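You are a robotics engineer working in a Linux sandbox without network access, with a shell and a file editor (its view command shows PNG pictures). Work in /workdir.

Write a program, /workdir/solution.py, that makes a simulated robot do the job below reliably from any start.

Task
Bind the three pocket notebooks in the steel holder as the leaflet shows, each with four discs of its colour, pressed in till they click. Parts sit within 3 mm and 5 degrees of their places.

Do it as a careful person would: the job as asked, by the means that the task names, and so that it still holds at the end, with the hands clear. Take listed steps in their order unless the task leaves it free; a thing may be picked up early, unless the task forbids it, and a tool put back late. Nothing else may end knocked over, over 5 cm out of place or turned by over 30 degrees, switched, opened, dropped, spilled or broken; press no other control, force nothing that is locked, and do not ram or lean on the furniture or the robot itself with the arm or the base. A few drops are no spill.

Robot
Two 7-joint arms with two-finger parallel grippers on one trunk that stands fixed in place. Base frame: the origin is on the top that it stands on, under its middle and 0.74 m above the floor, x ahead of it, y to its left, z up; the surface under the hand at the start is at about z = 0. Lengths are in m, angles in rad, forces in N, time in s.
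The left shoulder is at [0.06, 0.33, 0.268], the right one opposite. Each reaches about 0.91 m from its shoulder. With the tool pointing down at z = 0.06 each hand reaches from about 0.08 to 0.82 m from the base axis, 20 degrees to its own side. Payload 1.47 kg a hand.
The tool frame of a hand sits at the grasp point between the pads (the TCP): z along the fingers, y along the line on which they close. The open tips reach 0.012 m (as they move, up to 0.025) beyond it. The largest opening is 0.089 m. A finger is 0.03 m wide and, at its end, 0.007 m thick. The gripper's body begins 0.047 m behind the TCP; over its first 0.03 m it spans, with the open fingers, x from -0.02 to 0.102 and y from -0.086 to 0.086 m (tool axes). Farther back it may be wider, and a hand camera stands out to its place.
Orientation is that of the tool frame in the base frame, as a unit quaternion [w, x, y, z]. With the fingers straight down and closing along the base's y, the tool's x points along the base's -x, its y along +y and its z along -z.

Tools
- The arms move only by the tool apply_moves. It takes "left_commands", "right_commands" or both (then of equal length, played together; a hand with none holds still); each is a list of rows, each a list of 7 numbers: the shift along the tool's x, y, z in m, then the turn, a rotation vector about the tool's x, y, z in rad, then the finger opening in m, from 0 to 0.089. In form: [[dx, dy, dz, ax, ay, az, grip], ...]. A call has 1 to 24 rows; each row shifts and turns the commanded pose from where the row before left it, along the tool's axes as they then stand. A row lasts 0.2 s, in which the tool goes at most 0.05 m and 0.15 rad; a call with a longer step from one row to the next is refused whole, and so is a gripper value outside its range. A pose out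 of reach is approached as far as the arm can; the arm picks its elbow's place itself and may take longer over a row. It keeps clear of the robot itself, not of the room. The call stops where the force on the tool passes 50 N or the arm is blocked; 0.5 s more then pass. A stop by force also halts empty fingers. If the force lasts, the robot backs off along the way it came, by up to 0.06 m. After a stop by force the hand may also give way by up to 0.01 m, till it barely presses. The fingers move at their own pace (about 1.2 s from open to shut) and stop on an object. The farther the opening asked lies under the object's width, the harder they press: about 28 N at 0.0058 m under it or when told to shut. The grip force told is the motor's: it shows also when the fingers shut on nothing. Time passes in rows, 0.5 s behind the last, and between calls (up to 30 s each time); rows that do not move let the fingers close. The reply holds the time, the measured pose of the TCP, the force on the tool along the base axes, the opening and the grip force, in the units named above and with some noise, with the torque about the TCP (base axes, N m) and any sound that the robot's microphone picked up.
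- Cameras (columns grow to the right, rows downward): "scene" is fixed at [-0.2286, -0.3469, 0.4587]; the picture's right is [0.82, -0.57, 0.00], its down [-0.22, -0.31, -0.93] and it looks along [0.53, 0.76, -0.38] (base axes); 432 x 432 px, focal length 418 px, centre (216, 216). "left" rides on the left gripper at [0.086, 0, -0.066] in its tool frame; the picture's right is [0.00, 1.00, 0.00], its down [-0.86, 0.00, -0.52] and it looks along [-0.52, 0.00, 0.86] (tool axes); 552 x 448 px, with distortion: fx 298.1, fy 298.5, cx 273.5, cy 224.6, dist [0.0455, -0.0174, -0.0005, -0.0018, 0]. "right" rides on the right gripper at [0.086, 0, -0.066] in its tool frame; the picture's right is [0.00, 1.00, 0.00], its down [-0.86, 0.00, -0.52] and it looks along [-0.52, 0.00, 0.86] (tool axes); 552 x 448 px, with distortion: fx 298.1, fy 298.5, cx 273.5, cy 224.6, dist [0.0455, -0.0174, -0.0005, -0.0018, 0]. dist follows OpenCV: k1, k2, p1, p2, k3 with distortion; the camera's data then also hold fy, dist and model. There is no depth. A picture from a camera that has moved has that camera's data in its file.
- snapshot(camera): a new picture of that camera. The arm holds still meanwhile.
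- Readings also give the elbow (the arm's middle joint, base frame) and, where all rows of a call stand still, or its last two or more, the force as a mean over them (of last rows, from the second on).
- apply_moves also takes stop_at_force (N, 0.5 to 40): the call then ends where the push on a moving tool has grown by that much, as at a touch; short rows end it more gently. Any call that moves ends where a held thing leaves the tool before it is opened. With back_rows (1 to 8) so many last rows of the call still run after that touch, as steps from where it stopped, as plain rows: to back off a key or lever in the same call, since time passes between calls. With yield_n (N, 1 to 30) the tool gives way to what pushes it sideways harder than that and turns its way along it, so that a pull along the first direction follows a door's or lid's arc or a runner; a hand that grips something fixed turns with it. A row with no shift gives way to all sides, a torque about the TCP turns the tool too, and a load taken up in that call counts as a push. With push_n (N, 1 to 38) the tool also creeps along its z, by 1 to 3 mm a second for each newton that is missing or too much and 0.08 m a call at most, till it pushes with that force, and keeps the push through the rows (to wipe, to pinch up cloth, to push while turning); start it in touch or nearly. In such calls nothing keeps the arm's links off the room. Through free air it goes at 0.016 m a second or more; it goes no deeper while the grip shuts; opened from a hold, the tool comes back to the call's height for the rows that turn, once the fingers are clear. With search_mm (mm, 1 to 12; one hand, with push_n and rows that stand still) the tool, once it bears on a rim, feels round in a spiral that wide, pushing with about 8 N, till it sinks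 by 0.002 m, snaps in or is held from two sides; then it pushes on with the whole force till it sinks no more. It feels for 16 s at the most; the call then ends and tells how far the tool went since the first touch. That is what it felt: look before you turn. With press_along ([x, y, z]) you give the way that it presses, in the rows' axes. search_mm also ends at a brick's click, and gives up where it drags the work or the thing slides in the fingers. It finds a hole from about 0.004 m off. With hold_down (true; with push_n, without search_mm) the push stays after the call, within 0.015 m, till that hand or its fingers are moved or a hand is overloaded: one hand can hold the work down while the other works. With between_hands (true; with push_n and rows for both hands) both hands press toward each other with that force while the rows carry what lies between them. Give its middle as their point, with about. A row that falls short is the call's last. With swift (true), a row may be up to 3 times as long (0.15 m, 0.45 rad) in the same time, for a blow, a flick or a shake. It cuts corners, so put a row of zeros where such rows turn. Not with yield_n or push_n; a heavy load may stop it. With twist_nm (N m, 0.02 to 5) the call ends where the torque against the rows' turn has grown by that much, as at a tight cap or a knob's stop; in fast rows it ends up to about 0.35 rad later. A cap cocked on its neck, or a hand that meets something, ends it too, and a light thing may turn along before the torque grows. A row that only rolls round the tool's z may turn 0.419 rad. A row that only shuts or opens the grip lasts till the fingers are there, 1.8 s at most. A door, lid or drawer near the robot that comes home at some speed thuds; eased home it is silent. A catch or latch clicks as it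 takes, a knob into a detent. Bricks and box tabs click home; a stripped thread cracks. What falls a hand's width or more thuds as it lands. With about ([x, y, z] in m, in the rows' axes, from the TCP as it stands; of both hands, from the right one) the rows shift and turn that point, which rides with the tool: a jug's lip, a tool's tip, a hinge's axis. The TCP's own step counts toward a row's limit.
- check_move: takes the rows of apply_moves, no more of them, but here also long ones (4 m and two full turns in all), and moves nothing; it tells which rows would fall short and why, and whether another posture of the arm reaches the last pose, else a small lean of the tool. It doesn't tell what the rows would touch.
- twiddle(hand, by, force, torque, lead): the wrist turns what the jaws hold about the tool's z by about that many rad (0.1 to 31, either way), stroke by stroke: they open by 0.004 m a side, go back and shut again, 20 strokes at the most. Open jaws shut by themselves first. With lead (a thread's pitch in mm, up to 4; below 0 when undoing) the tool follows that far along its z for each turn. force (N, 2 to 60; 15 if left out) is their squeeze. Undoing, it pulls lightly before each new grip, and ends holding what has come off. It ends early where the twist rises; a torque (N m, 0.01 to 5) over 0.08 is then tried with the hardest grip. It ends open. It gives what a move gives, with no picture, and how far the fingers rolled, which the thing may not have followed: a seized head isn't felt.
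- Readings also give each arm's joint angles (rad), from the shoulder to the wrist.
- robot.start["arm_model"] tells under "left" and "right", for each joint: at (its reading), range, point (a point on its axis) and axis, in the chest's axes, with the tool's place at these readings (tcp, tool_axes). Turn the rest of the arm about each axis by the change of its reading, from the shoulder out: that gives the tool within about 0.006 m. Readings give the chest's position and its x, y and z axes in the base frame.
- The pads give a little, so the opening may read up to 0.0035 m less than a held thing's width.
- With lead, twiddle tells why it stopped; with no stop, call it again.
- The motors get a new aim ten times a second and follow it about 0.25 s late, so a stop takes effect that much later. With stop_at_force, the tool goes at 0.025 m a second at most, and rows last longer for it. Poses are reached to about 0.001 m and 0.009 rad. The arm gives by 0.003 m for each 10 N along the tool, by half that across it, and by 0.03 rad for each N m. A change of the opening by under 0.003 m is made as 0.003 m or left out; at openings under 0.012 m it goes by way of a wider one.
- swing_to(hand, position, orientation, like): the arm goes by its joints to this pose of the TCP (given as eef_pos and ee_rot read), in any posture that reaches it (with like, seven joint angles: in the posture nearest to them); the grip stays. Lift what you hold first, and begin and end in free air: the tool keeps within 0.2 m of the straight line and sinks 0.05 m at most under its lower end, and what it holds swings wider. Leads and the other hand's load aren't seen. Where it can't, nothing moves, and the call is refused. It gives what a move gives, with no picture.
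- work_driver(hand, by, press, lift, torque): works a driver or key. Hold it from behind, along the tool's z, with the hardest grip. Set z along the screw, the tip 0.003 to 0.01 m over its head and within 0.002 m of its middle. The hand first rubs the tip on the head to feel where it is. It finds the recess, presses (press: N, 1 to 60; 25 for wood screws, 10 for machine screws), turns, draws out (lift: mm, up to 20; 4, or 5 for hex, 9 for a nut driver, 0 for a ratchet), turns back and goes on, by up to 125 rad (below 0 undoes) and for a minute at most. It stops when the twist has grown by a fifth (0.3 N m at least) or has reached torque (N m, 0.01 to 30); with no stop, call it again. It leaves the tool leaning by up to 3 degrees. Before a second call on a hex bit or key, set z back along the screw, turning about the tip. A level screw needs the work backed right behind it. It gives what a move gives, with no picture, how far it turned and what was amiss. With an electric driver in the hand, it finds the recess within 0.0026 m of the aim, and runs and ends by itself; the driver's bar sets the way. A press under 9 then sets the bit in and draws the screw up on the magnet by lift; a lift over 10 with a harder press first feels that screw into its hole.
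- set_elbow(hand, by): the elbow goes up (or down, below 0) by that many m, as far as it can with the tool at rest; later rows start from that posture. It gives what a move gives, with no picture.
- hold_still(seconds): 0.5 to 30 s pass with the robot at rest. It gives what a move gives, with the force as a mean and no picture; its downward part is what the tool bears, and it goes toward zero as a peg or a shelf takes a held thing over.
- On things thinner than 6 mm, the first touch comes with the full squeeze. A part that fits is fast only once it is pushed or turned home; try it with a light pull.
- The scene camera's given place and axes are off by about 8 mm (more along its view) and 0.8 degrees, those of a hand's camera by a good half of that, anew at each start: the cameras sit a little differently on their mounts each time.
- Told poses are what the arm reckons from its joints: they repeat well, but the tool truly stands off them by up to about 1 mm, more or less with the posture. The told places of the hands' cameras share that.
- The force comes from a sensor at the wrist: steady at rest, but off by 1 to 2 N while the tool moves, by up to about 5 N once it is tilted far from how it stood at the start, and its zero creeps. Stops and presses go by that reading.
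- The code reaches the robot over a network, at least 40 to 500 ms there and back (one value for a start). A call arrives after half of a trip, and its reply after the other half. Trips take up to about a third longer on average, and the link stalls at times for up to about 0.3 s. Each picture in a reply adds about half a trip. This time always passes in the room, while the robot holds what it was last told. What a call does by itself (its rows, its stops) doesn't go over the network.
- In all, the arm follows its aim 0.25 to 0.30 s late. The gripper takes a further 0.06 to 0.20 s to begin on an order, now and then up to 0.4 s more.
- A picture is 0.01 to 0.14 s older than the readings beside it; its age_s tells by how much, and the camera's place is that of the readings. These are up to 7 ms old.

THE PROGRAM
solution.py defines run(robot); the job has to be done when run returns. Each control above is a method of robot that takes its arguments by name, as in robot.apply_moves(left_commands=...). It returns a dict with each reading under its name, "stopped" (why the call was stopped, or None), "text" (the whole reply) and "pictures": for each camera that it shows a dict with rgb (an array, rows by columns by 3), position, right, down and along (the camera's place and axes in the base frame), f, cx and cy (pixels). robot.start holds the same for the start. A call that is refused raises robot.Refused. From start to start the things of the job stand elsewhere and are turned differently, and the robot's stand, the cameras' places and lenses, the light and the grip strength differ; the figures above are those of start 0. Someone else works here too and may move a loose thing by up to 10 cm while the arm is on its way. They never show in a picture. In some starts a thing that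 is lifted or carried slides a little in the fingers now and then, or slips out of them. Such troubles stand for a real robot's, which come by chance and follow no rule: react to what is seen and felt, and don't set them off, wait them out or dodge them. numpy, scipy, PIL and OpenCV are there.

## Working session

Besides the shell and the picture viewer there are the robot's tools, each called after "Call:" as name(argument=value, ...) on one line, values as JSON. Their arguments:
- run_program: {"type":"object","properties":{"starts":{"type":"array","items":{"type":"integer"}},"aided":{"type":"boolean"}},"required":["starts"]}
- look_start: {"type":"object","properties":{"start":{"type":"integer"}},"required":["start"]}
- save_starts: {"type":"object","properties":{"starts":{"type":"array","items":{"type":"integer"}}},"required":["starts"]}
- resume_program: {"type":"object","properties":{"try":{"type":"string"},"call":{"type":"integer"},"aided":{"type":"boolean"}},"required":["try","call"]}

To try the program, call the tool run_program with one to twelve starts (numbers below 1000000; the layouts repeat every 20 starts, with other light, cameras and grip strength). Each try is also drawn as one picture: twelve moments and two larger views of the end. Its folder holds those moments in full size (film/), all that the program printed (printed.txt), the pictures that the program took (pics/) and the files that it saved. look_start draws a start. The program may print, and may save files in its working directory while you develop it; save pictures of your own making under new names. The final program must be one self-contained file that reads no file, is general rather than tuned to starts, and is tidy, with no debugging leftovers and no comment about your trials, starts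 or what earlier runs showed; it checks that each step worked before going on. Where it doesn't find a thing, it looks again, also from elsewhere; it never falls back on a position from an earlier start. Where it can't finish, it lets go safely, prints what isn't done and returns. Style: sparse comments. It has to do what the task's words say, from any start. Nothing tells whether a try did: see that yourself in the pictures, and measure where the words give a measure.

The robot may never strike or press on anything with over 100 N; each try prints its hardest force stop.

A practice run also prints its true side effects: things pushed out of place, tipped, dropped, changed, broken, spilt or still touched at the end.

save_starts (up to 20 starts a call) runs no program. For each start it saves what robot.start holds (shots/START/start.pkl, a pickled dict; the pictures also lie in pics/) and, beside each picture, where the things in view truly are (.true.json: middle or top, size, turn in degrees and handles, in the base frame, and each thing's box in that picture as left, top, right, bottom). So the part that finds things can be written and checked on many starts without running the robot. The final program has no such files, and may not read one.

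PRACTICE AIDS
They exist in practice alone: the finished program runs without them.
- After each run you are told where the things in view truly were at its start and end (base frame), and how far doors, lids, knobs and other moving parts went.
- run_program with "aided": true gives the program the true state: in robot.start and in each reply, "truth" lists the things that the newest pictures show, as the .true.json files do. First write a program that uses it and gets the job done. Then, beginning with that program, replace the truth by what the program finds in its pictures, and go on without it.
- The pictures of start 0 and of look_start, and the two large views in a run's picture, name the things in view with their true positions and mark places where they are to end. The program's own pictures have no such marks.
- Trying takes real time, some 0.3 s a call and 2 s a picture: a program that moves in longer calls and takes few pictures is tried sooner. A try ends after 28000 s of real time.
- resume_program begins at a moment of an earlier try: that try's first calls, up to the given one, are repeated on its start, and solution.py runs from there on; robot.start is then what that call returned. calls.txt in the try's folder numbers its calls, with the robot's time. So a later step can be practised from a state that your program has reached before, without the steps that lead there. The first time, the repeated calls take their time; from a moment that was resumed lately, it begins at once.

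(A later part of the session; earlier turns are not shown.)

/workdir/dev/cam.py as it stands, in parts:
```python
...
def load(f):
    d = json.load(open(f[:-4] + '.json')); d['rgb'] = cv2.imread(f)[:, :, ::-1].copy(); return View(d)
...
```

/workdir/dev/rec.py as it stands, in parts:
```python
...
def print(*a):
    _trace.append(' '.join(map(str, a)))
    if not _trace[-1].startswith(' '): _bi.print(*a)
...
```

```bash
cd /workdir/dev; cat p3_vis.py p1_kin.py
```

```text
# ---------------------------------------------------------------- shapes of the parts
# A notebook's frame: middle of its punched edge, x across the covers, y along the edge, z up.
# A disc's frame: its middle, y along its axle.

BOOK_HALF = np.array([0.0055, 0.0525])
BOOK_HEIGHT = 0.074
SLOTS = 0.0254 * np.array([-1.5, -0.5, 0.5, 1.5])
RACKED_TOP, HELD_TOP = 0.086, 0.082
DISC_RADIUS, DISC_HALF = 0.014, 0.0025
TRAY_HALF, TRAY_TOP = np.array([0.088, 0.075]), 0.012
TRAY_SEATS = np.array([(0.062 * i, 0.038 * j, 0.026) for i in (-1, 0, 1) for j in (-1.5, -0.5, 0.5, 1.5)])
POCKETS = dict(zip(COLOURS, (-0.065, 0.0, 0.065)))
PLATE_HALF, PLATE_TOP, RIM_TOP = np.array([0.095, 0.077]), 0.0085, 0.038


def outline(points, tangents, normals):
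    return np.stack(np.broadcast_arrays(points, tangents, normals), axis=1).astype(float)


def side(a, b, normal, count):
    return outline(np.linspace(a, b, count), unit(np.subtract(b, a)), normal)


def rectangle(middle, half_x, half_y, along_x, along_y):
    sides = []
    for s in (-1, 1):
        for across, along, half, count in ((X * s * half_x, Y, half_y, along_y), (Y * s * half_y, X, half_x, along_x)):
            reach = along * half * (1 - 1 / (count + 0.5))
            sides.append(side(middle + across - reach, middle + across + reach, unit(across), count))
    return np.concatenate(sides)


def ring(count):
    angle = np.arange(count) * 2 * np.pi / count
    return np.c_[np.cos(angle), np.sin(angle), np.zeros(count)]


def dots(colour):
    return np.concatenate([outline([POCKETS[colour], y, PLATE_TOP] + 0.006 * ring(12), np.cross(Z, ring(12)), ring(12))
                           for y in (-0.068, 0.068)])


RIMS = np.concatenate([shape for x in POCKETS.values() for s in (-1, 1) for shape in (
    rectangle(np.array([x + s * 0.00968, 0, RIM_TOP]), 0.0012, 0.058, 0, 10),
    rectangle(np.array([x, s * 0.0569, RIM_TOP]), 0.005, 0.0012, 4, 0))])
HOLDER_EDGES = [(RIMS, 'white')] + [(dots(colour), colour) for colour in COLOURS]
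PAGE_BLOCKS = np.r_[-BOOK_HALF[1], (SLOTS[:, None] + [-0.0018, 0.0018]).ravel(), BOOK_HALF[1]].reshape(-1, 2)
PAGES = np.concatenate([rectangle(Y * (a + b) / 2, 0.0048, (b - a) / 2, 3, 4) for a, b in PAGE_BLOCKS])


def finger_edges(opening):
    tip, sides = tip_reach(opening), []
    for s in (-1, 1):
        def at(x, y, z):
            return np.array([x, s * (opening / 2 + y), tip - z])
        sides += [side(at(.01625, .00695, .006), at(.01625, .00695, .016), s * Y, 5),
                  side(at(.0083, .0139, .021), at(.0083, .0139, .036), s * Y, 6),
                  side(at(-.0144, 0, .007), at(-.0144, 0, .032), -s * Y, 8),
                  side(at(-.01, 0, 0), at(.01, 0, 0), -s * Y, 6),
                  side(at(.01625, .0035, .0012), at(.01625, .0055, .0012), Z, 4)]
    return np.concatenate(sides)


def disc_edges(eye):
    """The silhouette of a disc's rounded rim, seen from a point in its frame."""
    ray = unit(-eye)
    wide = unit(np.cross(ray, Y) + 1e-6 * X)
    narrow = np.cross(ray, wide)
    squash = max(abs(ray[1]), 0.02)
    flat = np.r_[ring(24) * [squash, 1, 0], ring(14)]
    normals = unit(flat[:, :1] * wide + flat[:, 1:2] * narrow)
    points = (DISC_RADIUS - DISC_HALF) * unit(normals * [1, 0, 1]) + DISC_HALF * normals
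    return outline(points, np.cross(ray, normals), normals)


# ---------------------------------------------------------------- vision

class View:
    def __init__(self, picture, arm):
        self.arm, self.opening = arm, arm.read('opening')
        axes = np.array([picture['right'], picture['down'], picture['along']], float).T
        self.told = frame(picture['position'], Rotation.from_matrix(axes).as_matrix())
        self.lens = np.array([[picture['f'], 0, picture['cx']], [0, picture.get('fy', picture['f']), picture['cy']],
                              [0, 0, 1.0]])
        self.distortion = np.array(picture.get('dist', np.zeros(5)), float)
        rgb = np.asarray(picture['rgb'], np.float32)
        r, g, b = np.moveaxis((rgb / 255) ** 2.2, 2, 0)
        self.light = {'white': np.minimum(np.minimum(r, g), b), 'dark': -(r + g + b) / 3, 'wood': r - g,
                      'red': r - 1.8 * g, 'yellow': g - 2 * b, 'blue': (b - r).clip(0)}
        r, g, b = np.moveaxis(cv2.GaussianBlur(rgb, (0, 0), 0.6), 2, 0)
        top, low = np.maximum(np.maximum(r, g), b) + 12, np.minimum(np.minimum(r, g), b)

        def ramp(value, start, full):
            return ((value / top - start) / (full - start)).clip(0, 1)

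        self.kinds = {'red': ramp(np.minimum(r - 1.6 * g + 0.6 * b, r - b), 0.22, 0.42),
                      'yellow': ramp(np.minimum(2 * g - r - b, r - b), 0.2, 0.36),
                      'blue': ramp(np.minimum(b - g, b - 1.5 * r + 0.3 * g), 0.15, 0.3),
                      'wood': ramp(np.minimum(3 * (r - g) + 20, r - b), 0.08, 0.25),
                      'grey': ramp(np.maximum(2.5 * (g - (r + b) / 2), 0.7 * abs(r - b)), 0.26, 0.14),
                      'pale': np.log(low + 25)}
        self.kinds['vivid'] = sum(self.kinds[colour] for colour in COLOURS)
        self.free = self.unhidden()

    @property
    def camera(self):
        return self.told @ nudge(self.arm.camera_error)

    @property
    def tool(self):
        return self.told @ inverse(self.arm.mount)

    def pixels(self, points):
        x, y = np.moveaxis(points[..., :2] / points[..., 2:].clip(1e-3), -1, 0).clip(-1.3, 1.3)
        k1, k2, p1, p2, k3 = self.distortion
        r = x * x + y * y
        gain = 1 + r * (k1 + r * (k2 + r * k3))
        bent = np.stack([x * gain + 2 * p1 * x * y + p2 * (r + 2 * x * x),
                         y * gain + 2 * p2 * x * y + p1 * (r + 2 * y * y)], axis=-1)
        return bent * np.diag(self.lens)[:2] + self.lens[:2, 2]

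    def project(self, points):
        return self.pixels(carry(inverse(self.camera), points))

    def on_plane(self, pixels, z):
        flat = cv2.undistortPoints(np.array(pixels, float).reshape(-1, 1, 2), self.lens, self.distortion)[:, 0]
        camera = self.camera
        rays = np.c_[flat, np.ones(len(flat))] @ camera[:3, :3].T
        return camera[:3, 3] + rays * (z - camera[2, 3]) / np.minimum(rays[:, 2:], -1e-3)

    def cover(self, mask, pixels, margin=2):
        hull = cv2.convexHull(pixels.round().astype(np.int32))
        cv2.fillConvexPoly(mask, hull, 0)
        cv2.polylines(mask, [hull], True, 0, 2 * margin)

    def unhidden(self):
        mask = np.pad(np.ones(np.subtract(self.light['dark'].shape, 6), np.float32), 3)
        to_camera = inverse(self.arm.mount @ nudge(self.arm.camera_error))
        tip, y = tip_reach(self.opening), self.opening / 2
        shapes = [box((-.0145, .0164), (y, y + .007), (tip, tip - .04)),
                  box((-.008, .0085), (y + .002, y + .014), (tip - .016, tip - .05)),
                  np.r_[box((-.016, .016), (y + .002, y + .02), (tip - .04,)),
                        box((-.016, .016), (y + .002, y + .052), (-.05,))],
                  box((-.025, .026), (0, .045), (-.052, -.06))]
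        for shape, s in itertools.product(shapes, (-1, 1)):
            self.cover(mask, self.pixels(carry(to_camera, shape * [1, s, 1])))
        return mask

    def sample(self, kind, points):
        """The values of a kind at those of the points that are in sight."""
        pixels = self.project(points)
        return look_up(self.kinds[kind], pixels)[look_up(self.free, pixels) > 0.9]

    def share(self, kind, points):
        values = self.sample(kind, points)
        return values.mean() if len(values) else np.nan

    def edges(self, to_camera, shape, channel, reach):
        """Where the picture shows each point of an outline, searched across the outline."""
        here, ahead, outside = (self.pixels(carry(to_camera, shape[:, 0] + 1e-4 * step))
                                for step in (0, shape[:, 1], shape[:, 2]))
        along = unit(ahead - here)
        across = along[:, ::-1] * [1, -1]
        across *= np.sign(((outside - here) * across).sum(1))[:, None]
        steps = np.arange(-reach - 3, reach + 3.01, 0.25)
        grid = here[:, None, None] + across[:, None, None] * steps[:, None, None] + \
            along[:, None, None] * np.array([[-1.0], [0], [1]])
        slope = -4 * ndimage.gaussian_filter1d(look_up(self.light[channel], grid).mean(2), 3, order=1)[:, 12:-12]
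        level = 0.01 - look_up(self.light['dark'], grid).mean((1, 2))
        steps = steps[12:-12]
        peaks = (slope[:, 1:-1] >= slope[:, :-2]) & (slope[:, 1:-1] > slope[:, 2:])
        best = 1 + (peaks * slope[:, 1:-1] * (1 - 0.5 * (steps[1:-1] / reach) ** 2)).argmax(1)
        a, b, c = (slope[np.arange(len(best)), best + k] for k in (-1, 0, 1))
        offset = steps[best] + 0.125 * ((a - c) / np.minimum(a - 2 * b + c, -1e-9)).clip(-1, 1)
        sight = look_up(np.ones_like(self.free) if channel == 'dark' else self.free, here) > 0.9
        return here + across * offset[:, None], across, sight & (b >= np.maximum(a, c)) & (b > 0.04 * level), sight


def look_up(image, pixels):
    return ndimage.map_coordinates(image, [pixels[..., 1], pixels[..., 0]], order=1)


def fit(tracks, spread, reaches=(8, 4, 2)):
    """Fits outlines to pictures. A track is (view, outline, channel, function: unknowns -> frame in the camera).

    Gives the unknowns, the share of the points in sight that lie on an edge, and their number."""
    spread = np.array(spread, float)
    x = np.zeros(len(spread))
    for reach in reaches:
        found = [view.edges(place(x * spread), shape, channel, reach) for view, shape, channel, place in tracks]

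        def errors(x):
            return np.concatenate([((view.pixels(carry(place(x * spread), shape[ok, 0])) - at[ok]) * across[ok]).sum(1)
                                   for (view, shape, _, place), (at, across, ok, _) in zip(tracks, found)])

        def cost(x):
            e = errors(x) / (0.2 * reach)
            return np.r_[np.sign(e) * np.sqrt(np.log1p(e * e)), x]

        x = least_squares(cost, x, max_nfev=15, xtol=1e-4, ftol=1e-4).x
    good = (abs(errors(x)) < 1.2).sum()
    return x * spread, good / max(sum(sight.sum() for *_, sight in found), 1), good


def refine(views, pose, shapes, spread, reaches=(8, 4, 2)):
    """Corrects a pose by a shift and turn in its own axes; zeros in spread stay fixed."""
    free = np.eye(6)[np.nonzero(spread)]
    tracks = [(view, shape, channel, lambda x, seen=inverse(view.camera) @ pose: seen @ nudge(x @ free))
              for view in views for shape, channel in shapes]
    x, share, count = fit(tracks, free @ spread, reaches)
    return pose @ nudge(x @ free), share if count >= 8 else 0.0


def search(view, pattern, yaws, count, apart=0.03):
    """The best level poses of a pattern of (kind, points, weight) in a picture."""
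    cell, pad = 0.0025, 56
    xs, ys = np.arange(0.0, 0.56, cell), view.camera[1, 3] + np.arange(-0.36, 0.36, cell)
    layers = []
    for kind, points, weight in pattern:
        pixels = view.project(np.stack(np.meshgrid(xs, ys, points[0, 2], indexing='ij'), -1)[:, :, 0])
        sight = look_up(view.free, pixels) > 0.9
        values = cv2.GaussianBlur(look_up(view.kinds[kind], pixels), (0, 0), 0.7) * weight
        unseen = np.percentile(values[sight], 20) if sight.any() else 0
        layers.append(np.pad(np.where(sight, values, unseen), pad, constant_values=unseen) / len(points))
    best, best_yaw = np.full((len(xs), len(ys)), -np.inf, np.float32), np.zeros((len(xs), len(ys)))
    for yaw in yaws:
        score = np.zeros_like(best)
        for layer, (_, points, _) in zip(layers, pattern):
            for i, j, _ in (pad + points @ turn(2, yaw).T / cell).round().astype(int):
                score += layer[i:i + len(xs), j:j + len(ys)]
        best_yaw[score > best] = yaw
        best = np.maximum(best, score)
    for _ in range(count):
        i, j = np.unravel_index(best.argmax(), best.shape)
        best[np.hypot(xs[:, None] - xs[i], ys - ys[j]) < apart] = -np.inf
        yield frame((xs[i], ys[j], 0), turn(2, best_yaw[i, j]))


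LEVEL = np.array([0.01, 0.01, 0, 0, 0, 0.1])
HALF_TURN = np.radians(np.arange(-90, 90, 4))


def calibrate(arm, views, holder=None):
    """Finds how the camera truly sits, from the open fingers and, if given, from the holder."""
    mount = arm.mount
    if holder is None:
        shape = finger_edges(views[0].opening)
        steps = np.arange(-0.0105, 0.011, 0.0015)
        shifts = box(steps, steps, 2 * steps)
        inside, outside = (carry(inverse(mount), shape[:, 0] + s * 0.0012 * shape[:, 2]) - shifts[:, None] for s in (-1, 1))
        contrast = sum((look_up(view.kinds['pale'], view.pixels(outside)) -
                        look_up(view.kinds['pale'], view.pixels(inside))).clip(-0.3, 0.3).mean(1) for view in views)
        arm.camera_error = np.r_[shifts[contrast.argmax()], 0, 0, 0]
    guess = arm.camera_error * [1, 1, 1, 0, 0, 0]
    tracks = [(view, finger_edges(view.opening), 'dark', lambda x: inverse(mount @ nudge(guess + x[:6]))) for view in views]
    if holder is not None:
        tracks += [(view, shape, channel, lambda x, told=view.told:
                    inverse(told @ nudge(guess + x[:6])) @ holder @ shift(*x[6:8]) @ spin(2, x[8]))
                   for view in views for shape, channel in HOLDER_EDGES]
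    x, share, _ = fit(tracks, [.005, .005, .008, .004, .004, .004, .01, .01, .05], (8, 5, 3, 2))
    arm.camera_error = guess + x[:6]
    for view in views:
        view.free = view.unhidden()
    return (None if holder is None else holder @ shift(*x[6:8]) @ spin(2, x[8])), share


def find_holder(view):
    pattern = [(colour, box([x], (-0.068, 0.068), [PLATE_TOP]), 0.5) for colour, x in POCKETS.items()]
    pattern += [('grey', box((-.088, -.04, -.025, .025, .04, .088), np.linspace(-.07, .07, 5), [PLATE_TOP]), 2)]
    found = [refine([view], pose, HOLDER_EDGES, LEVEL, (5, 3, 2))
             for pose in search(view, pattern, np.r_[HALF_TURN, HALF_TURN + np.pi], 3, 0.01)]
    pose, share = max(found, key=lambda f: f[1])
    whole = len(view.sample('grey', carry(pose, RIMS[:, 0]))) / len(RIMS)
    return pose, share * whole


def find_tray(view):
    middle = Z * TRAY_TOP
    pattern = [('wood', rectangle(middle, *(TRAY_HALF - 0.005), 8, 8)[:, 0], 1),
               ('wood', rectangle(middle, *(TRAY_HALF + 0.007), 8, 8)[:, 0], -1),
               ('wood', box((-0.031, 0.031), np.linspace(-0.06, 0.06, 5), [TRAY_TOP]), 0.3),
               ('vivid', TRAY_SEATS + 0.005 * Z, 0.3)]
    shapes = [(rectangle(middle, *TRAY_HALF, 14, 14), 'wood')]
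    found = []
    for pose in search(view, pattern, HALF_TURN, 2, 0.08):
        pose, _ = refine([view], pose, shapes, LEVEL, (6, 3))
        score = sum(weight * view.sample(kind, carry(pose, points)).sum() / len(points)
                    for kind, points, weight in pattern[:3])
        found.append((pose, score / 1.3))
    return max(found, key=lambda f: f[1])


def seat_colours(view, tray):
    """For each seat of the tray in sight, the colour of the disc that stands in it, or None."""
    crown = np.array([[0, 0, .011], [.005, 0, .009], [-.005, 0, .009], [0, 0, .006]])
    seen = {}
    for i, seat in enumerate(TRAY_SEATS):
        shares = [view.share(colour, carry(tray, seat + crown)) for colour in COLOURS]
        if np.isfinite(shares[0]):
            seen[i] = COLOURS[np.argmax(shares)] if max(shares) > 0.45 else None
    return seen


def find_disc(view, pose, colour, shifts):
    """Of the given shifts, the one at which a disc's silhouette best covers its colour, and how well it does."""
    shape = disc_edges(carry(inverse(pose), view.camera[:3, 3]))
    pixels = view.project(carry(pose, shifts[:, None, None] + shape[:, 0] + [[[-1e-3]], [[1e-3]]] * shape[:, 2]))
    inside, outside = np.moveaxis(look_up(view.kinds[colour], pixels), 1, 0)
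    score = (inside - outside).mean(1)
    weight = np.exp(30 * (score - score.max()))
    return pose @ frame(weight @ shifts / weight.sum()), score.max()


def cover_colours(view, book):
    eye = carry(inverse(book), view.camera[:3, 3])
    if abs(unit(eye)[0]) < 0.15:
        return np.zeros(3)
    face = carry(book, box([np.sign(eye[0]) * BOOK_HALF[0]], (-.035, -.022, .022, .035), (-.018, -.026, -.034)))
    return np.nan_to_num([view.share(colour, face) for colour in COLOURS])


def find_books(view, top):
    along = np.linspace(-0.047, 0.047, 12)
    pattern = [('pale', box((-0.002, 0.002), along, [top]), 1),
               ('pale', np.r_[box((-0.009, 0.009), along, [top]), box([0], (-.06, -.057, .057, .06), [top])], -1)]
    found = []
    for pose in search(view, pattern, HALF_TURN, 8, 0.04):
        tries = [refine([view], pose @ shift(0, y, top), [(PAGES, 'white')], LEVEL, (5, 3, 2)) for y in (0, -.006, .006)]
        pose, share = max(tries, key=lambda f: f[1])
        share *= len(view.sample('pale', carry(pose, PAGES[:, 0]))) / len(PAGES)
        if share > 0.72:
            found.append((pose, share))
    return found


# ---------------------------------------------------------------- kinematics

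UPPER_ARM = np.array([0.0525, 0, 0.293])
FOREARM = np.array([-0.0775, 0, 0.3425])
WRIST_TO_TCP = np.array([-0.076, 0, 0.247])
OPEN = 0.089

# Balls (x, y, z, radius) that cover the links, in the axes of shoulder, elbow, wrist and tool.
UPPER_BALLS = np.array([[0, 0, 0, .105], [0, 0, .10, .085], [0, 0, .20, .06]])
FORE_BALLS = np.array([[0, 0, 0, .10], [-.0775, 0, .08, .085], [-.0775, 0, .17, .05], [-.0775, 0, .26, .06]])
WRIST_BALLS = np.array([[0, 0, 0, .075], [-.076, 0, .01, .055], [-.076, 0, .07, .05]])
TOOL_BALLS = np.array([[0, 0, -.14, .064], [-.008, 0, -.095, .064], [.097, 0, -.083, .03], [.06, 0, -.11, .025],
                       [0, .049, -.035, .034], [0, -.049, -.035, .034]])
RADII = np.concatenate([b[:, 3] for b in (UPPER_BALLS, FORE_BALLS, WRIST_BALLS, TOOL_BALLS)])
TOOL = slice(-len(TOOL_BALLS), None)
POLE = np.array([[-.35 * z, 0, .08 + z, .05] for z in np.arange(0, .7, .06)])


def tip_reach(opening):
    return np.interp(opening, [0, 0.012, 0.03, 0.06, OPEN], [0.0232, 0.0235, 0.0232, 0.0195, 0.0107])


def hand_balls(opening):
    """A closer cover of the hand, for work among the things on the table."""
    tip, y, wide = tip_reach(opening), opening / 2, (-.0145, -.007, 0, .008, .0164)
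    finger = np.r_[box(wide, (y, y + .007), tip - np.arange(0, .041, .008)),
                   box((-.008, .008), [y + .014], tip - np.arange(.018, .04, .007)),
                   np.linspace(box(wide, [y + .02], [tip - .04]), box(wide, [.064 + y / 2], [-.05]), 6).reshape(-1, 3)]
    points = np.r_[finger, finger * [1, -1, 1], box(np.linspace(-.025, .102, 9), (-.02, 0, .02), [-.047])]
    return np.r_[np.c_[points, np.zeros(len(points))], TOOL_BALLS[:4] - [0, 0, 0, .005]]


class Kinematics:
    def __init__(self, model, chest):
        self.shoulder = np.add(model['point'][0], chest)
        self.low, self.high = np.array(model['range']).T
        self.low[2], self.high[2] = -1.8, 1.8
        self.sign = np.ones(7)
        self.sign[::2] = np.sign(model['axis'][0][2])

    def links(self, q):
        q = np.atleast_2d(q) * self.sign
        upper = turn(2, q[:, 0]) @ turn(1, q[:, 1]) @ turn(2, q[:, 2])
        fore = upper @ turn(1, q[:, 3])
        hand = fore @ turn(2, q[:, 4]) @ turn(1, q[:, 5])
        elbow = self.shoulder + upper @ UPPER_ARM
        wrist = elbow + fore @ FOREARM
        return ((self.shoulder[None], upper), (elbow, fore), (wrist, hand),
                (wrist + hand @ WRIST_TO_TCP, hand @ turn(2, q[:, 6] + np.pi)))

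    def tool(self, q):
        position, axes = self.links(q)[-1]
        return frame(position[0], axes[0])

    def balls(self, q):
        shapes = (UPPER_BALLS, FORE_BALLS, WRIST_BALLS, TOOL_BALLS)
        return np.concatenate([p[:, None] + shape[:, :3] @ R.transpose(0, 2, 1)
                               for (p, R), shape in zip(self.links(q), shapes)], axis=1)

    def postures(self, T):
        """Closed-form joint angles for a tool pose, sampled over the last joint."""
        seen = T[:3, :3].T @ (T[:3, 3] - self.shoulder)
        steps = np.r_[0.01, 0.02, 0.04, 0.07, np.arange(0.1, 1.6, 0.06)]
        steps = np.r_[0, steps, -steps]
        q7 = np.tile(np.r_[steps, steps + np.pi] - np.arctan2(seen[1], seen[0]), 2)
        branch = np.repeat([1, -1], len(q7) // 2)
        hand = T[:3, :3] @ turn(2, -q7 - np.pi)
        d = (T[:3, 3] - self.shoulder) @ hand - WRIST_TO_TCP
        a, b = length(UPPER_ARM), length(FOREARM)
        bend = ((d ** 2).sum(1) - a * a - b * b) / (2 * a * b)
        q4 = np.arctan2(*UPPER_ARM[::2]) - np.arctan2(*FOREARM[::2]) + np.arccos(bend.clip(-1, 0.9999))
        e = turn(1, -q4) @ UPPER_ARM + FOREARM
        sine = -d[:, 1] / e[:, 0]
        q5 = np.arctan2(sine, branch * np.sqrt((1 - sine ** 2).clip(0)))
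        q6 = np.arctan2(e[:, 0] * np.cos(q5), e[:, 2]) - np.arctan2(d[:, 0], d[:, 2])
        R = hand @ turn(1, -q6) @ turn(2, -q5) @ turn(1, -q4)
        q = np.c_[np.arctan2(R[:, 1, 2], R[:, 0, 2]), np.arccos(R[:, 2, 2].clip(-1, 1)),
                  np.arctan2(R[:, 2, 1], -R[:, 2, 0]), q4, q5, q6, q7][(abs(bend) < 0.995) & (abs(sine) < 1)]
        q = np.r_[q, q * [1, -1, 1, 1, 1, 1, 1] + [np.pi, 0, np.pi, 0, 0, 0, 0]] * self.sign
        q = (q + np.pi) % (2 * np.pi) - np.pi
        return q[((q > self.low + 0.04) & (q < self.high - 0.04)).all(1)]
```

```bash
cd /workdir; ls runs | tail -20; for s in 4 19; do echo == $s; tail -32 runs/013_start$s/trace.txt | cut -c1-260; done; ls runs/013_start4 runs/013_start4/*/ | head -80
```

```text
006_start4
006_start7
006_start9
007_start6
008_start6
009_start6
010_start6
011_start0
011_start17
011_start18
011_start19
011_start4
011_start9
012_start17
013_start1
013_start12
013_start19
013_start2
013_start4
013_start9
== 4
  #100 apply r t165 4  [0.2812, -0.1845, 0.1577] F [0.0, -0.2, -0.2] op 0.0047 25.7  
  #101 swing r t167 0  [0.2225, -0.0642, 0.158] F [-0.2, -0.2, -0.3] op 0.0047 26.3 q [0.9, -0.46, 0.12, 2.69, 0.07, 0.91, 0.97] dq 0.03 
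  #102 check_move every row is in reach
  #103 apply r t169 3  [0.2226, -0.0642, 0.1408] F [-0.1, 0.1, -0.2] op 0.0047 26.0  
  #104 snapshot right
    in hand -0.0014 0.50191385 [ 0.2224 -0.0643  0.1154] [('bind', [0.222, -0.064, 0.115], -90.0, 6)]
    book [0.0003 0.0002 0.    ] [0.     0.     0.0012] 0.9428571428571428
  #105 apply r t171 1  [0.2226, -0.0638, 0.1327] F [-0.2, -0.1, -0.4] op 0.0047 26.7  
  #106 apply r t175 19 {'stop_at_force': 3} [0.2225, -0.0635, 0.1133] F [0.0, -0.2, 0.9] op 0.0047 26.8  {'stopped': 'stopped in row 19 (right hand): touch'}
  #107 apply r t177 2  [0.2228, -0.0632, 0.113] F [-0.3, -0.8, 3.9] op 0.0047 26.2  
  #108 apply r t178 2  [0.2226, -0.063, 0.1128] F [-0.1, -1.9, 8.3] op 0.0047 26.8  
  #109 apply r t179 2  [0.2228, -0.0627, 0.1126] F [-0.5, -3.8, 13.2] op 0.0047 26.4  {'heard': 'snap'}
    pushed -0.0004986152554768419 [-0.5, -3.8, 13.2]
  #110 apply r t180 1  [0.2231, -0.0622, 0.114] F [-0.1, -1.4, 3.4] op 0.0047 26.3  
  #111 apply r t182 2  [0.223, -0.0624, 0.1131] F [-0.2, -0.1, -0.4] op 0.018 0.1  
  #112 apply r t183 4  [0.2219, -0.0634, 0.1526] F [-0.1, -0.1, -0.2] op 0.018 0.0  
  #113 snapshot right
    after [-0.      0.0002  0.    ] 0.54353863 [('bind', [0.222, -0.062, 0.088], -90.0, 6)]
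    DISC red 1 right 5 0.7198713945333042 -0.3
  #114 swing r t186 0  [0.232, -0.2369, 0.1577] F [-0.4, -0.1, -0.2] op 0.018 0.1 q [0.51, -0.66, -0.06, 2.79, 0.02, 1.3, 0.18] dq 0.01 
  #115 check_move every row is in reach
  #116 apply r t189 5  [0.2326, -0.2358, 0.0931] F [-0.4, -0.2, -0.2] op 0.018 0.1  
  #117 snapshot right
    seat [ 0.0018 -0.0018  0.    ] 0.9266168 [ 0.2308 -0.2381  0.026 ] [('bind', [0.231, -0.237, 0.026], -74.0, 6)]
  #118 apply r t190 1  [0.234, -0.2378, 0.0716] F [-0.4, -0.2, 0.0] op 0.018 0.0  
  #119 apply r t192 5 {'stop_at_force': 6} [0.2346, -0.2375, 0.0517] F [-0.3, 0.0, -0.2] op 0.018 0.1  
  #120 apply r t194 2  [0.2345, -0.2375, 0.0515] F [-0.7, 0.6, -0.2] op 0.005 26.2  
  #121 apply r t196 3  [0.235, -0.2367, 0.0636] F [-0.1, -0.1, 2.3] op 0.0 22.1  
TROUBLE the right hand lost its part 3 1
  #122 hold_ r t200 0 {'seconds': 3} [0.2349, -0.2367, 0.0635] F [-0.2, 0.0, 2.3] op 0.0 21.9  
  #123 snapshot left
  #124 snapshot right
== 19
  #89 swing l t149 0  [0.3522, 0.3577, 0.1857] F [0.3, 0.2, -1.0] op 0.0108 27.8 q [-0.11, -0.44, -0.29, 2.61, 0.37, 1.17, -2.12] dq 0.01 
  #90 check_move every row is in reach
  #91 apply l t151 5  [0.3522, 0.359, 0.131] F [0.4, 0.0, -0.7] op 0.0108 27.9  
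  #92 snapshot left
    in hand [ 0.0002 -0.0002 -0.0011] [-0.0056 -0.      0.    ] 0.8571428571428571 [0.3519 0.3257 0.0999] [('pock', [0.352, 0.326, 0.1], -90.0, 0)]
    holder [-0.0002  0.0002  0.    ] 0.0011522432790519923 0.7959183673469388
  #93 apply l t153 2  [0.3516, 0.3591, 0.1159] F [0.0, 0.2, -0.6] op 0.0108 27.6  
  #94 apply l t159 22 {'stop_at_force': 3} [0.3525, 0.3589, 0.0762] F [0.0, 0.5, -0.1] op 0.0108 28.2  {'stopped': 'stopped in row 22 (left hand): touch'}
  #95 apply l t160 2  [0.3526, 0.3585, 0.076] F [-1.3, 0.7, 4.9] op 0.0108 27.5  
    top at 9.999999999998899e-05
  #96 apply l t161 1  [0.3522, 0.3577, 0.0766] F [0.1, 1.1, -1.0] op 0.0108 27.8  
  #97 apply l t163 2  [0.3523, 0.3578, 0.0766] F [0.0, 0.2, -0.2] op 0.0281 0.0  
  #98 apply l t165 4  [0.3513, 0.3592, 0.1235] F [0.0, -0.1, -0.4] op 0.0281 0.0  
  #99 snapshot left
    standing [-0.0003 -0.0009  0.0004] [ 0.0139  0.     -0.0002] 0.9714285714285714
    DISC red 0 left 10 0.3431047092905305 -1.2246467991473532e-16
  #100 apply l t168 2  [0.3512, 0.3593, 0.1245] F [0.0, -0.2, -0.4] op 0.0184 0.1  
  #101 apply l t170 1  [0.3516, 0.3589, 0.1452] F [0.0, 0.0, 0.0] op 0.0184 0.1  
  #102 swing l t174 0  [0.2971, 0.1108, 0.1575] F [0.3, 0.3, -0.1] op 0.018 0.0 q [0.67, -0.41, 0.07, 2.66, 0.04, 0.9, 0.47] dq 0.02 
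  #103 check_move every row is in reach
  #104 apply l t176 5  [0.2976, 0.111, 0.0935] F [0.0, 0.2, 0.0] op 0.0184 0.1  
  #105 snapshot left
    seat [0.0036 0.     0.    ] 0.9291627 [0.3012 0.1105 0.026 ] [('bind', [0.301, 0.111, 0.026], -104.0, 6)]
  #106 apply l t178 1  [0.3011, 0.111, 0.0715] F [0.0, 0.1, 0.1] op 0.018 0.1  
  #107 apply l t180 5 {'stop_at_force': 6} [0.3011, 0.1106, 0.0512] F [0.0, 0.0, 0.1] op 0.018 0.1  
  #108 apply l t182 2  [0.3012, 0.1105, 0.0514] F [0.0, 0.0, 0.1] op 0.0048 27.0  
  #109 apply l t183 3  [0.3018, 0.1107, 0.0637] F [0.5, -0.2, -0.1] op 0.0056 0.1  
  #110 apply l t185 4  [0.3014, 0.11, 0.1119] F [0.1, 0.2, -0.2] op 0.0 21.1  {'stopped': 'stopped in row 3 (left hand): the held thing left the tool'}
TROUBLE the left hand lost its part 3 0
  #111 hold_ r t189 0 {'seconds': 3} [0.3536, -0.3899, 0.3282] F [-0.1, 0.1, 0.2] op 0.0888 0.1  
  #112 snapshot left
  #113 snapshot right
runs/013_start4:
calls.txt
film
film.png
log.pkl
pics
printed.txt
solution.py
trace.txt

runs/013_start4/film/:
00_0s.png
01_21s.png
02_35s.png
03_55s.png
04_71s.png
05_82s.png
06_98s.png
07_111s.png
08_133s.png
09_159s.png
10_179s.png
11_201s.png

runs/013_start4/pics/:
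000_left.json
000_left.png
000_right.json
000_right.png
000_scene.json
000_scene.png
001_left.json
001_left.png
002_right.json
002_right.png
005_left.json
005_left.png
010_left.json
010_left.png
018_right.json
018_right.png
024_left.json
024_left.png
030_right.json
030_right.png
034_right.json
034_right.png
040_right.json
040_right.png
050_right.json
050_right.png
060_right.json
060_right.png
067_right.json
067_right.png
077_right.json
077_right.png
086_right.json
086_right.png
093_right.json
093_right.png
103_right.json
103_right.png
111_right.json
111_right.png
118_right.json
118_right.png
129_right.json
129_right.png
139_right.json
139_right.png
144_right.json
144_right.png
151_left.json
151_left.png
152_right.json
152_right.png
```

```bash
cd /workdir; grep -n "DISC red 1" runs/013_start12/trace.txt; awk '/DISC red 1/,/DISC red 2/' runs/013_start12/trace.txt | cut -c1-200
```

```text
165:    DISC red 1 left 5 0.25183495195006506 -1.2246467991473532e-16
    DISC red 1 left 5 0.25183495195006506 -1.2246467991473532e-16
  #131 swing l t215 0  [0.1817, 0.0487, 0.1578] F [-0.1, -0.2, -0.4] op 0.0181 0.1 q [1.11, -0.47, 0.05, 2.7, 0.03, 0.92, -1.93] dq 0.01 
  #132 check_move every row is in reach
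  #133 apply l t217 5  [0.1828, 0.0493, 0.0934] F [0.2, 0.0, -0.5] op 0.0181 0.1  
  #134 snapshot left
    seat [ 0.0029 -0.0005  0.    ] 0.9186558 [0.1853 0.0489 0.026 ] [('bind', [0.184, 0.049, 0.026], -85.0, 6)]
  #135 apply l t219 1  [0.1852, 0.0489, 0.0715] F [0.1, 0.2, -0.3] op 0.0181 0.0  
  #136 apply l t221 5 {'stop_at_force': 6} [0.1852, 0.0489, 0.0518] F [0.0, 0.1, -0.7] op 0.0181 0.1  
  #137 apply l t223 2  [0.1851, 0.049, 0.0516] F [0.0, 0.0, -0.3] op 0.0049 22.7  
  #138 apply l t224 3  [0.1858, 0.0487, 0.0637] F [0.2, 0.1, -0.7] op 0.0049 22.2  
  #139 apply l t226 4  [0.1852, 0.05, 0.1571] F [0.2, 0.0, -0.6] op 0.0049 22.3  
  #140 swing l t230 0  [0.2279, 0.2654, 0.1568] F [0.0, 0.0, -0.5] op 0.0049 22.5 q [0.31, -0.93, 0.0, 2.93, 0.05, 1.28, 0.28] dq 0.01 
  #141 check_move every row is in reach
  #142 apply l t232 3  [0.2277, 0.2655, 0.1408] F [0.1, -0.1, -0.3] op 0.0049 22.4  
  #143 snapshot left
    in hand -0.002 0.59698886 [0.224  0.2657 0.1153] [('bind', [0.224, 0.265, 0.116], 90.0, 4)]
disc slid red 1 -0.002
    book [ 0.0001 -0.0014  0.    ] [0.     0.     0.0065] 0.8428571428571429
  #144 apply l t234 1  [0.2276, 0.2641, 0.133] F [0.3, -0.3, -0.5] op 0.0049 21.7  
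  #145 apply l t238 19 {'stop_at_force': 3} [0.2293, 0.2638, 0.1128] F [0.2, -0.1, 1.4] op 0.0049 22.6  
  #146 apply l t240 3  [0.229, 0.2635, 0.1125] F [0.2, 0.2, 6.3] op 0.0049 22.1  
  #147 apply l t241 2  [0.2293, 0.2636, 0.1123] F [-0.1, -0.1, 10.5] op 0.0049 22.5  
  #148 apply l t243 3  [0.2292, 0.2638, 0.1121] F [0.4, 0.0, 14.5] op 0.0049 22.5  
  #149 apply l t244 3  [0.2287, 0.2635, 0.1118] F [0.6, 0.0, 18.6] op 0.0049 22.7  
    pushed -0.0009759570923620481 [0.6, 0.0, 18.6]
no click red 1 -0.0009759570923620481
  #150 apply l t246 2  [0.2285, 0.2637, 0.1333] F [0.3, -0.2, -0.6] op 0.0049 22.1  
  #151 apply l t247 1  [0.2289, 0.265, 0.1332] F [0.2, -0.1, -0.7] op 0.0049 23.0  
  #152 apply l t252 19 {'stop_at_force': 3} [0.2288, 0.2647, 0.1128] F [-0.1, -1.6, 0.3] op 0.0049 22.5  {'stopped': 'stopped in row 19 (left hand): touch'}
  #153 apply l t254 2  [0.2297, 0.265, 0.1127] F [0.2, -2.7, 2.8] op 0.0049 22.7  
  #154 apply l t255 3  [0.2295, 0.265, 0.1125] F [0.3, -2.5, 7.7] op 0.0049 22.8  
  #155 apply l t257 3  [0.2288, 0.2648, 0.1122] F [0.7, -2.2, 11.4] op 0.0049 22.7  
  #156 apply l t258 2  [0.229, 0.265, 0.112] F [0.4, -2.7, 15.5] op 0.0049 22.3  
  #157 apply l t259 2  [0.2292, 0.2653, 0.1117] F [0.0, -4.3, 19.4] op 0.0051 22.9  
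    pushed -0.001075957092362051 [0.0, -4.3, 19.4]
no click red 1 -0.001075957092362051
  #158 apply l t261 2  [0.2284, 0.2658, 0.1323] F [0.0, -0.1, -0.5] op 0.0051 22.2  
  #159 apply l t262 1  [0.2281, 0.2628, 0.1334] F [0.3, 0.2, -0.6] op 0.0051 22.4  
  #160 apply l t267 19 {'stop_at_force': 3} [0.2299, 0.2625, 0.1128] F [0.2, -0.2, 0.5] op 0.0049 23.2  {'stopped': 'stopped in row 19 (left hand): touch'}
  #161 apply l t268 3  [0.2282, 0.2623, 0.1127] F [0.9, 0.0, 3.7] op 0.0049 22.9  
  #162 apply l t270 2  [0.2284, 0.262, 0.1125] F [-0.1, 0.9, 8.4] op 0.0049 22.3  
  #163 apply l t271 2  [0.2293, 0.2621, 0.112] F [-0.1, 0.4, 12.7] op 0.0049 22.9  
  #164 apply l t273 3  [0.2296, 0.2622, 0.1117] F [0.0, 0.1, 16.5] op 0.0049 22.4  
    pushed -0.001075957092362051 [0.0, 0.1, 16.5]
no click red 1 -0.001075957092362051
  #165 apply l t274 2  [0.2267, 0.2635, 0.1323] F [0.3, 0.0, -0.7] op 0.0049 22.4  
  #166 apply l t275 1  [0.2298, 0.2648, 0.1324] F [0.0, 0.1, -0.6] op 0.0049 22.7  
  #167 apply l t280 19 {'stop_at_force': 3} [0.2313, 0.2641, 0.1126] F [0.2, -0.3, 0.6] op 0.0049 22.4  {'stopped': 'stopped in row 19 (left hand): touch'}
  #168 apply l t282 2  [0.2311, 0.2638, 0.1123] F [0.4, 0.2, 4.2] op 0.0049 22.1  
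  #169 apply l t283 2  [0.2315, 0.2639, 0.1121] F [-0.1, 0.0, 8.4] op 0.0049 23.0  
  #170 apply l t284 2  [0.2328, 0.2638, 0.112] F [0.1, 0.1, 11.8] op 0.0049 23.1  
  #171 apply l t286 3  [0.2331, 0.2631, 0.1112] F [2.1, 1.5, 15.2] op 0.0049 22.8  
  #172 apply l t287 3  [0.2327, 0.2633, 0.111] F [4.7, 0.4, 16.5] op 0.0049 22.7  
    pushed -0.0017759570923620432 [4.7, 0.4, 16.5]
no click red 1 -0.0017759570923620432
  #173 apply l t289 2  [0.2299, 0.2643, 0.1326] F [0.2, -0.3, -0.8] op 0.0049 23.1  
  #174 apply l t290 1  [0.2249, 0.2646, 0.1324] F [0.1, -0.4, -0.7] op 0.0049 22.3  
  #175 apply l t295 19 {'stop_at_force': 3} [0.2251, 0.2644, 0.1129] F [0.0, -0.2, 0.5] op 0.0049 22.1  {'stopped': 'stopped in row 19 (left hand): touch'}
  #176 apply l t296 2  [0.2258, 0.2638, 0.1125] F [-0.2, 0.6, 4.3] op 0.0049 22.1  
  #177 apply l t298 2  [0.2268, 0.2633, 0.1121] F [-0.5, 0.9, 8.8] op 0.0049 21.9  
  #178 apply l t299 3  [0.2264, 0.2634, 0.1122] F [0.1, 0.2, 12.7] op 0.0049 22.8  {'heard': 'snap'}
    pushed -0.0005759570923620505 [0.1, 0.2, 12.7]
  #179 apply l t300 1  [0.226, 0.2636, 0.1131] F [-0.9, 0.5, 2.5] op 0.0049 22.1  
  #180 apply l t302 2  [0.2265, 0.2626, 0.1121] F [0.2, -0.2, -0.7] op 0.0181 0.0  
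  #181 apply l t304 4  [0.2286, 0.2636, 0.1527] F [0.4, -0.3, -0.5] op 0.0181 0.0  
  #182 snapshot left
    after [-0.0001 -0.0002  0.    ] 0.53942287 [('bind', [0.222, 0.262, 0.088], 90.0, 3)]
    DISC red 2 left 0 0.3922852698938681 -1.2246467991473532e-16
```

```bash
cd /workdir; for s in 9 12 1 2; do echo == $s; grep -h "in hand\|standing\|calibrated" runs/013_start$s/trace.txt | cut -c1-150 | head -12; done
```

```text
== 9
    calibrated left 0.9278523489932886 [ 0.0046 -0.0005 -0.0021 -0.0009  0.0106  0.0007] [0.287  0.3763 0.    ] -0.0013726477169955559
    in hand [-0.0005  0.0004 -0.002 ] [ 0.0154 -0.      0.    ] 0.7954545454545454 [0.2212 0.3762 0.1004] [('pock', [0.221, 0.376, 0.1], -90.0, 0)]
    standing [-0.0001 -0.0004 -0.0009] [ 0.0231  0.     -0.0036] 0.8857142857142857
    in hand [-0.0008  0.0003 -0.0003] [ 0.0049  0.     -0.    ] 0.7441860465116279 [0.2861 0.3764 0.1002] [('pock', [0.286, 0.376, 0.1], -90.0, 0)]
    standing [-0.0003  0.     -0.0008] [ 0.0134  0.     -0.0054] 0.8428571428571429
    in hand [-0.0003  0.0024 -0.0017] [0.0369 0.     0.    ] 0.725 [0.3523 0.3766 0.1002] [('pock', [0.352, 0.377, 0.1], -90.0, 0)]
    standing [ 0.0001 -0.0001 -0.0004] [ 0.0137  0.     -0.0036] 0.8714285714285714
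    in hand 0.0007 0.5031708 [0.2218 0.3388 0.1152] [('bind', [0.222, 0.338, 0.116], 90.0, 11)]
    in hand 0.0006 0.51079863 [0.2216 0.3638 0.1158] [('bind', [0.221, 0.363, 0.116], -90.0, 15)]
    in hand 0.0001 0.52991086 [0.2216 0.389  0.1154] [('bind', [0.221, 0.389, 0.116], -90.0, 6)]
    in hand 0.0008 0.24168968 [0.2214 0.415  0.1156] [('bind', [0.221, 0.414, 0.116], 90.0, 46)]
    in hand 0.0001 0.48633143 [0.2868 0.3384 0.116 ] [('bind', [0.287, 0.338, 0.116], -90.0, 6)]
== 12
    calibrated left 0.9379194630872483 [-0.0013 -0.0003 -0.0018  0.0021 -0.0032  0.004 ] [0.2891 0.2774 0.    ] -0.008505178690632855
    in hand [-0.0003 -0.0007  0.0002] [ 0.0204 -0.     -0.    ] 0.8979591836734694 [0.2243 0.2781 0.0999] [('pock', [0.224, 0.276, 0.101], -90.0, 0)]
    standing [ 0.     -0.0017  0.0001] [ 0.0261  0.     -0.0026] 0.9571428571428572
    in hand [ 0.0001  0.0001 -0.0003] [ 0.0151  0.     -0.    ] 0.6341463414634146 [0.2892 0.2778 0.1003] [('pock', [0.289, 0.276, 0.1], -90.0, 0)]
    standing [-0.0012 -0.0014 -0.0008] [ 0.0144  0.     -0.0048] 0.8714285714285714
    in hand [-0.0001 -0.0006 -0.0002] [ 0.0085 -0.     -0.    ] 0.65 [0.3543 0.2774 0.1003] [('pock', [0.354, 0.276, 0.1], -90.0, 0)]
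    standing [-0.0011 -0.0005 -0.0004] [ 0.0191  0.     -0.0009] 0.9142857142857143
    in hand -0.0014 0.5833049 [0.2238 0.2403 0.1156] [('bind', [0.222, 0.239, 0.116], -90.0, 14)]
    in hand -0.002 0.59698886 [0.224  0.2657 0.1153] [('bind', [0.224, 0.265, 0.116], 90.0, 4)]
    in hand 0.001 0.5167821 [0.2245 0.2912 0.1156] [('bind', [0.222, 0.29, 0.116], -90.0, 14)]
    in hand 0.0007 0.5111156 [0.2245 0.3168 0.1154] [('bind', [0.222, 0.315, 0.116], -90.0, 5)]
    in hand 0.0015 0.49341452 [0.2887 0.2397 0.1156] [('bind', [0.287, 0.239, 0.116], -90.0, 6)]
== 1
    calibrated left 0.9213675213675213 [ 0.0021  0.0011  0.0055 -0.005   0.0012 -0.0047] [0.3369 0.3744 0.    ] -0.002347725192227202
    in hand [ 0.0006 -0.0007 -0.0007] [-0.0188 -0.     -0.    ] 0.7894736842105263 [0.2723 0.3746 0.1   ] [('pock', [0.273, 0.375, 0.1], -90.0, 0)]
    standing [ 0.0004 -0.0001  0.    ] [-0.0027 -0.      0.    ] 1.0
    in hand [-0.0002  0.0003 -0.0004] [-0.0059 -0.      0.    ] 0.8461538461538461 [0.3375 0.3752 0.1002] [('pock', [0.337, 0.376, 0.1], -90.0, 0)]
    standing [ 0.0001  0.0006 -0.0005] [-0.0099 -0.      0.0036] 1.0
    in hand [ 0.0001  0.0004 -0.    ] [-0.0072  0.     -0.    ] 0.972972972972973 [0.4024 0.3742 0.0998] [('pock', [0.402, 0.375, 0.1], -90.0, 0)]
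    standing [ 0.0001  0.0005 -0.0009] [-0.0123 -0.     -0.0017] 1.0
    in hand -0.0015 0.64294946 [0.2724 0.3367 0.1152] [('bind', [0.272, 0.337, 0.115], -90.0, 6)]
    in hand -0.0008 0.6792331 [0.2722 0.3623 0.1155] [('bind', [0.272, 0.362, 0.115], -90.0, 6)]
    in hand -0.0012 0.5480419 [0.2724 0.3875 0.1156] [('bind', [0.272, 0.388, 0.116], -90.0, 6)]
    in hand 0.0003 0.47778732 [0.2724 0.4124 0.1157] [('bind', [0.272, 0.413, 0.116], -90.0, 23)]
    in hand -0.0003 0.45970726 [0.3373 0.3363 0.1152] [('bind', [0.337, 0.337, 0.115], -90.0, 6)]
== 2
    calibrated left 0.9357021996615905 [ 0.0009  0.0015  0.003  -0.0005  0.001  -0.0062] [0.3369 0.3248 0.    ] -0.0003049805529732392
    in hand [-0.0001  0.0008  0.0009] [ 0.0042  0.     -0.    ] 0.8717948717948718 [0.2726 0.3245 0.1001] [('pock', [0.273, 0.325, 0.1], -90.0, 0)]
    standing [0.0002 0.0004 0.0006] [0.0033 0.     0.0013] 1.0
    in hand [-0.0003  0.     -0.0004] [-0.0136  0.      0.    ] 0.925 [0.3369 0.3247 0.1   ] [('pock', [0.337, 0.325, 0.1], -90.0, 0)]
    standing [0.0001 0.0009 0.0001] [-0.0025 -0.      0.0032] 1.0
    in hand [ 0.0002 -0.0005 -0.0006] [-0.0151  0.     -0.    ] 0.8974358974358975 [0.4021 0.3246 0.0995] [('pock', [0.403, 0.325, 0.1], -90.0, 0)]
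    standing [-0.      0.0004  0.0004] [0.0041 0.     0.0003] 1.0
    in hand -0.0003 0.52282786 [0.2722 0.2864 0.1154] [('bind', [0.272, 0.286, 0.116], -90.0, 6)]
    in hand 0.001 0.5242647 [0.2722 0.3124 0.1156] [('bind', [0.272, 0.312, 0.116], -90.0, 6)]
    in hand 0.0007 0.55591756 [0.2724 0.3373 0.1159] [('bind', [0.272, 0.337, 0.116], -90.0, 6)]
    in hand 0.0003 0.5523311 [0.2723 0.3625 0.1154] [('bind', [0.272, 0.363, 0.115], -90.0, 3)]
    in hand 0.0003 0.513809 [0.3371 0.2867 0.1153] [('bind', [0.337, 0.286, 0.115], -90.0, 6)]
```

```bash
cd /workdir; ls shots/4 shots/4/pics; python3 -c "
import json
d=json.load(open('shots/4/pics/000_scene.true.json'))
for t in (d if isinstance(d,list) else d.get('things',d)): print(str(t)[:220])
" | awk 'NR<4 || !/binding/' ; tail -5 runs/013_start4/printed.txt | cut -c1-300
```

```text
shots/4:
pics
start.pkl

shots/4/pics:
000_left.json
000_left.png
000_left.true.json
000_right.json
000_right.png
000_right.true.json
000_scene.json
000_scene.png
000_scene.true.json
{'name': 'pocket notebook', 'centre': [0.306, 0.195, 0.049], 'size': [0.105, 0.011, 0.074], 'yaw': -83.0, 'tilt': 0, 'foot_top_z': [0.012, 0.086], 'box': [210, 211, 224, 238]}
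{'name': 'pocket notebook', 'centre': [0.371, 0.203, 0.049], 'size': [0.105, 0.011, 0.074], 'yaw': -83.0, 'tilt': 0, 'foot_top_z': [0.012, 0.086], 'box': [229, 210, 244, 236]}
{'name': 'pocket notebook', 'centre': [0.242, 0.188, 0.049], 'size': [0.105, 0.011, 0.074], 'yaw': -83.0, 'tilt': 0, 'foot_top_z': [0.012, 0.086], 'box': [191, 217, 205, 241]}
{'name': 'leaflet', 'centre': [0.543, -0.15, 0.133], 'size': [0.42, 0.193, 0.265], 'yaw': -79.0, 'tilt': 0, 'foot_top_z': [0.0, 0.265], 'box': [261, 167, 402, 308]}
TROUBLE the right hand lost its part 3 1
```

```bash
cd /workdir; cat dev/mont.py; cat dev/off.py; python3 dev/mont.py tmp/m.png runs/013_start4/pics/{018,040,050,060,118,129}_right.png 2>&1 | tail -1
```

```text
import sys,cv2,numpy as np
# usage: mont.py out cols scale files...
out,cols,sc=sys.argv[1],int(sys.argv[2]),float(sys.argv[3])
ims=[]
for f in sys.argv[4:]:
    crop=None
    if ':' in f: f,c=f.split(':'); crop=c
    im=cv2.imread(f)
    if crop=='r': im=im[::-1,::-1]
    elif crop: x0,y0,x1,y1=map(int,crop.split(',')); im=im[y0:y1,x0:x1]
    im=cv2.resize(im,None,fx=sc,fy=sc,interpolation=cv2.INTER_CUBIC if sc>1 else cv2.INTER_AREA)
    cv2.putText(im,f.split('/')[-1][:-4],(3,14),0,.45,(0,255,255),1)
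    ims.append(im)
h=max(i.shape[0] for i in ims);w=max(i.shape[1] for i in ims)
ims=[cv2.copyMakeBorder(i,0,h-i.shape[0],0,w-i.shape[1],0) for i in ims]
while len(ims)%cols: ims.append(np.zeros_like(ims[0]))
cv2.imwrite(out,np.vstack([np.hstack(ims[i:i+cols]) for i in range(0,len(ims),cols)]))
import os,glob,json,pickle,time,sys
D=os.path.dirname(os.path.abspath(__file__))+'/'
exec(''.join(open(f).read() for f in sorted(glob.glob(D+'p[0-9]_*.py'))))
np.set_printoptions(precision=4,suppress=True,linewidth=190)
def dbg(*a): print('   ',*a)
class FakeArm:
    mount=Arm.mount
    def __init__(s,n): s.name=n; s.mounts=[]; s.camera_error=np.zeros(6)
    def read(s,k): return s.st[f'{s.name}_{k}']
    pose=Arm.pose
def load_run(d):
    """views of a run, in order, with .n (call), .rgb, .st (last reading), .truth"""
    log=pickle.load(open(d+'/log.pkl','rb')); arms={h:FakeArm(h) for h in HANDS}; st=log[0][2]; out=[]
    files=sorted((f for f in glob.glob(d+'/pics/*.png') if '/000_' not in f),key=lambda f:int(os.path.basename(f).split('_')[0]))
    for n,(name,k,r) in enumerate(log):
        if isinstance(r,dict) and 'clock' in r: st=r
        if name=='snapshot':
            f=files.pop(0)
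            if k['camera']=='scene': continue
            a=arms[k['camera']]; a.st=st; p=dict(r['pictures'][k['camera']]); p['rgb']=cv2.imread(f)[:,:,::-1].copy()
            a.mounts.append(inverse(a.pose)@frame(p['position'],np.array([p['right'],p['down'],p['along']]).T))
            v=View(p,a); v.rgb=p['rgb']; v.n=n; v.st=st; v.file=f; v.truth=r.get('truth'); out.append(v)
    return out,arms,log
def draw(v,items,sc=2,mask=True):
    im=cv2.resize(v.rgb[:,:,::-1],None,fx=sc,fy=sc,interpolation=cv2.INTER_CUBIC)
    if mask:
        c,_=cv2.findContours(cv2.resize(v.free,None,fx=sc,fy=sc).round().astype(np.uint8),cv2.RETR_LIST,cv2.CHAIN_APPROX_SIMPLE); cv2.drawContours(im,c,-1,(255,0,255),1)
    for P in items:
        for u in v.project(P): cv2.circle(im,tuple(int(x) for x in ((u+.5)*sc-.5).round()),1,(0,255,0),-1)
    return im
ValueError: invalid literal for int() with base 10: 'runs/013_start4/pics/018_right.png'
```

```bash
cd /workdir; python3 dev/mont.py tmp/m.png 3 0.9 runs/013_start4/pics/{018,040,050,060,118,129}_right.png; python3 -c "
import json,glob,collections
c=collections.Counter()
for f in glob.glob('shots/*/pics/*.true.json'):
    d=json.load(open(f))
    for t in (d if isinstance(d,list) else d.get('things',d)): c[t['name']]+=1
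print(c)"
```

```text
Counter({'binding disc': 666, 'pocket notebook': 165, 'leaflet': 39, 'thumb nut': 36, 'urethane buffer': 15, 'notebook rack': 12, 'short punch pin': 9, 'disc rack': 6, 'long punch pin': 6, 'peg board': 6})
```

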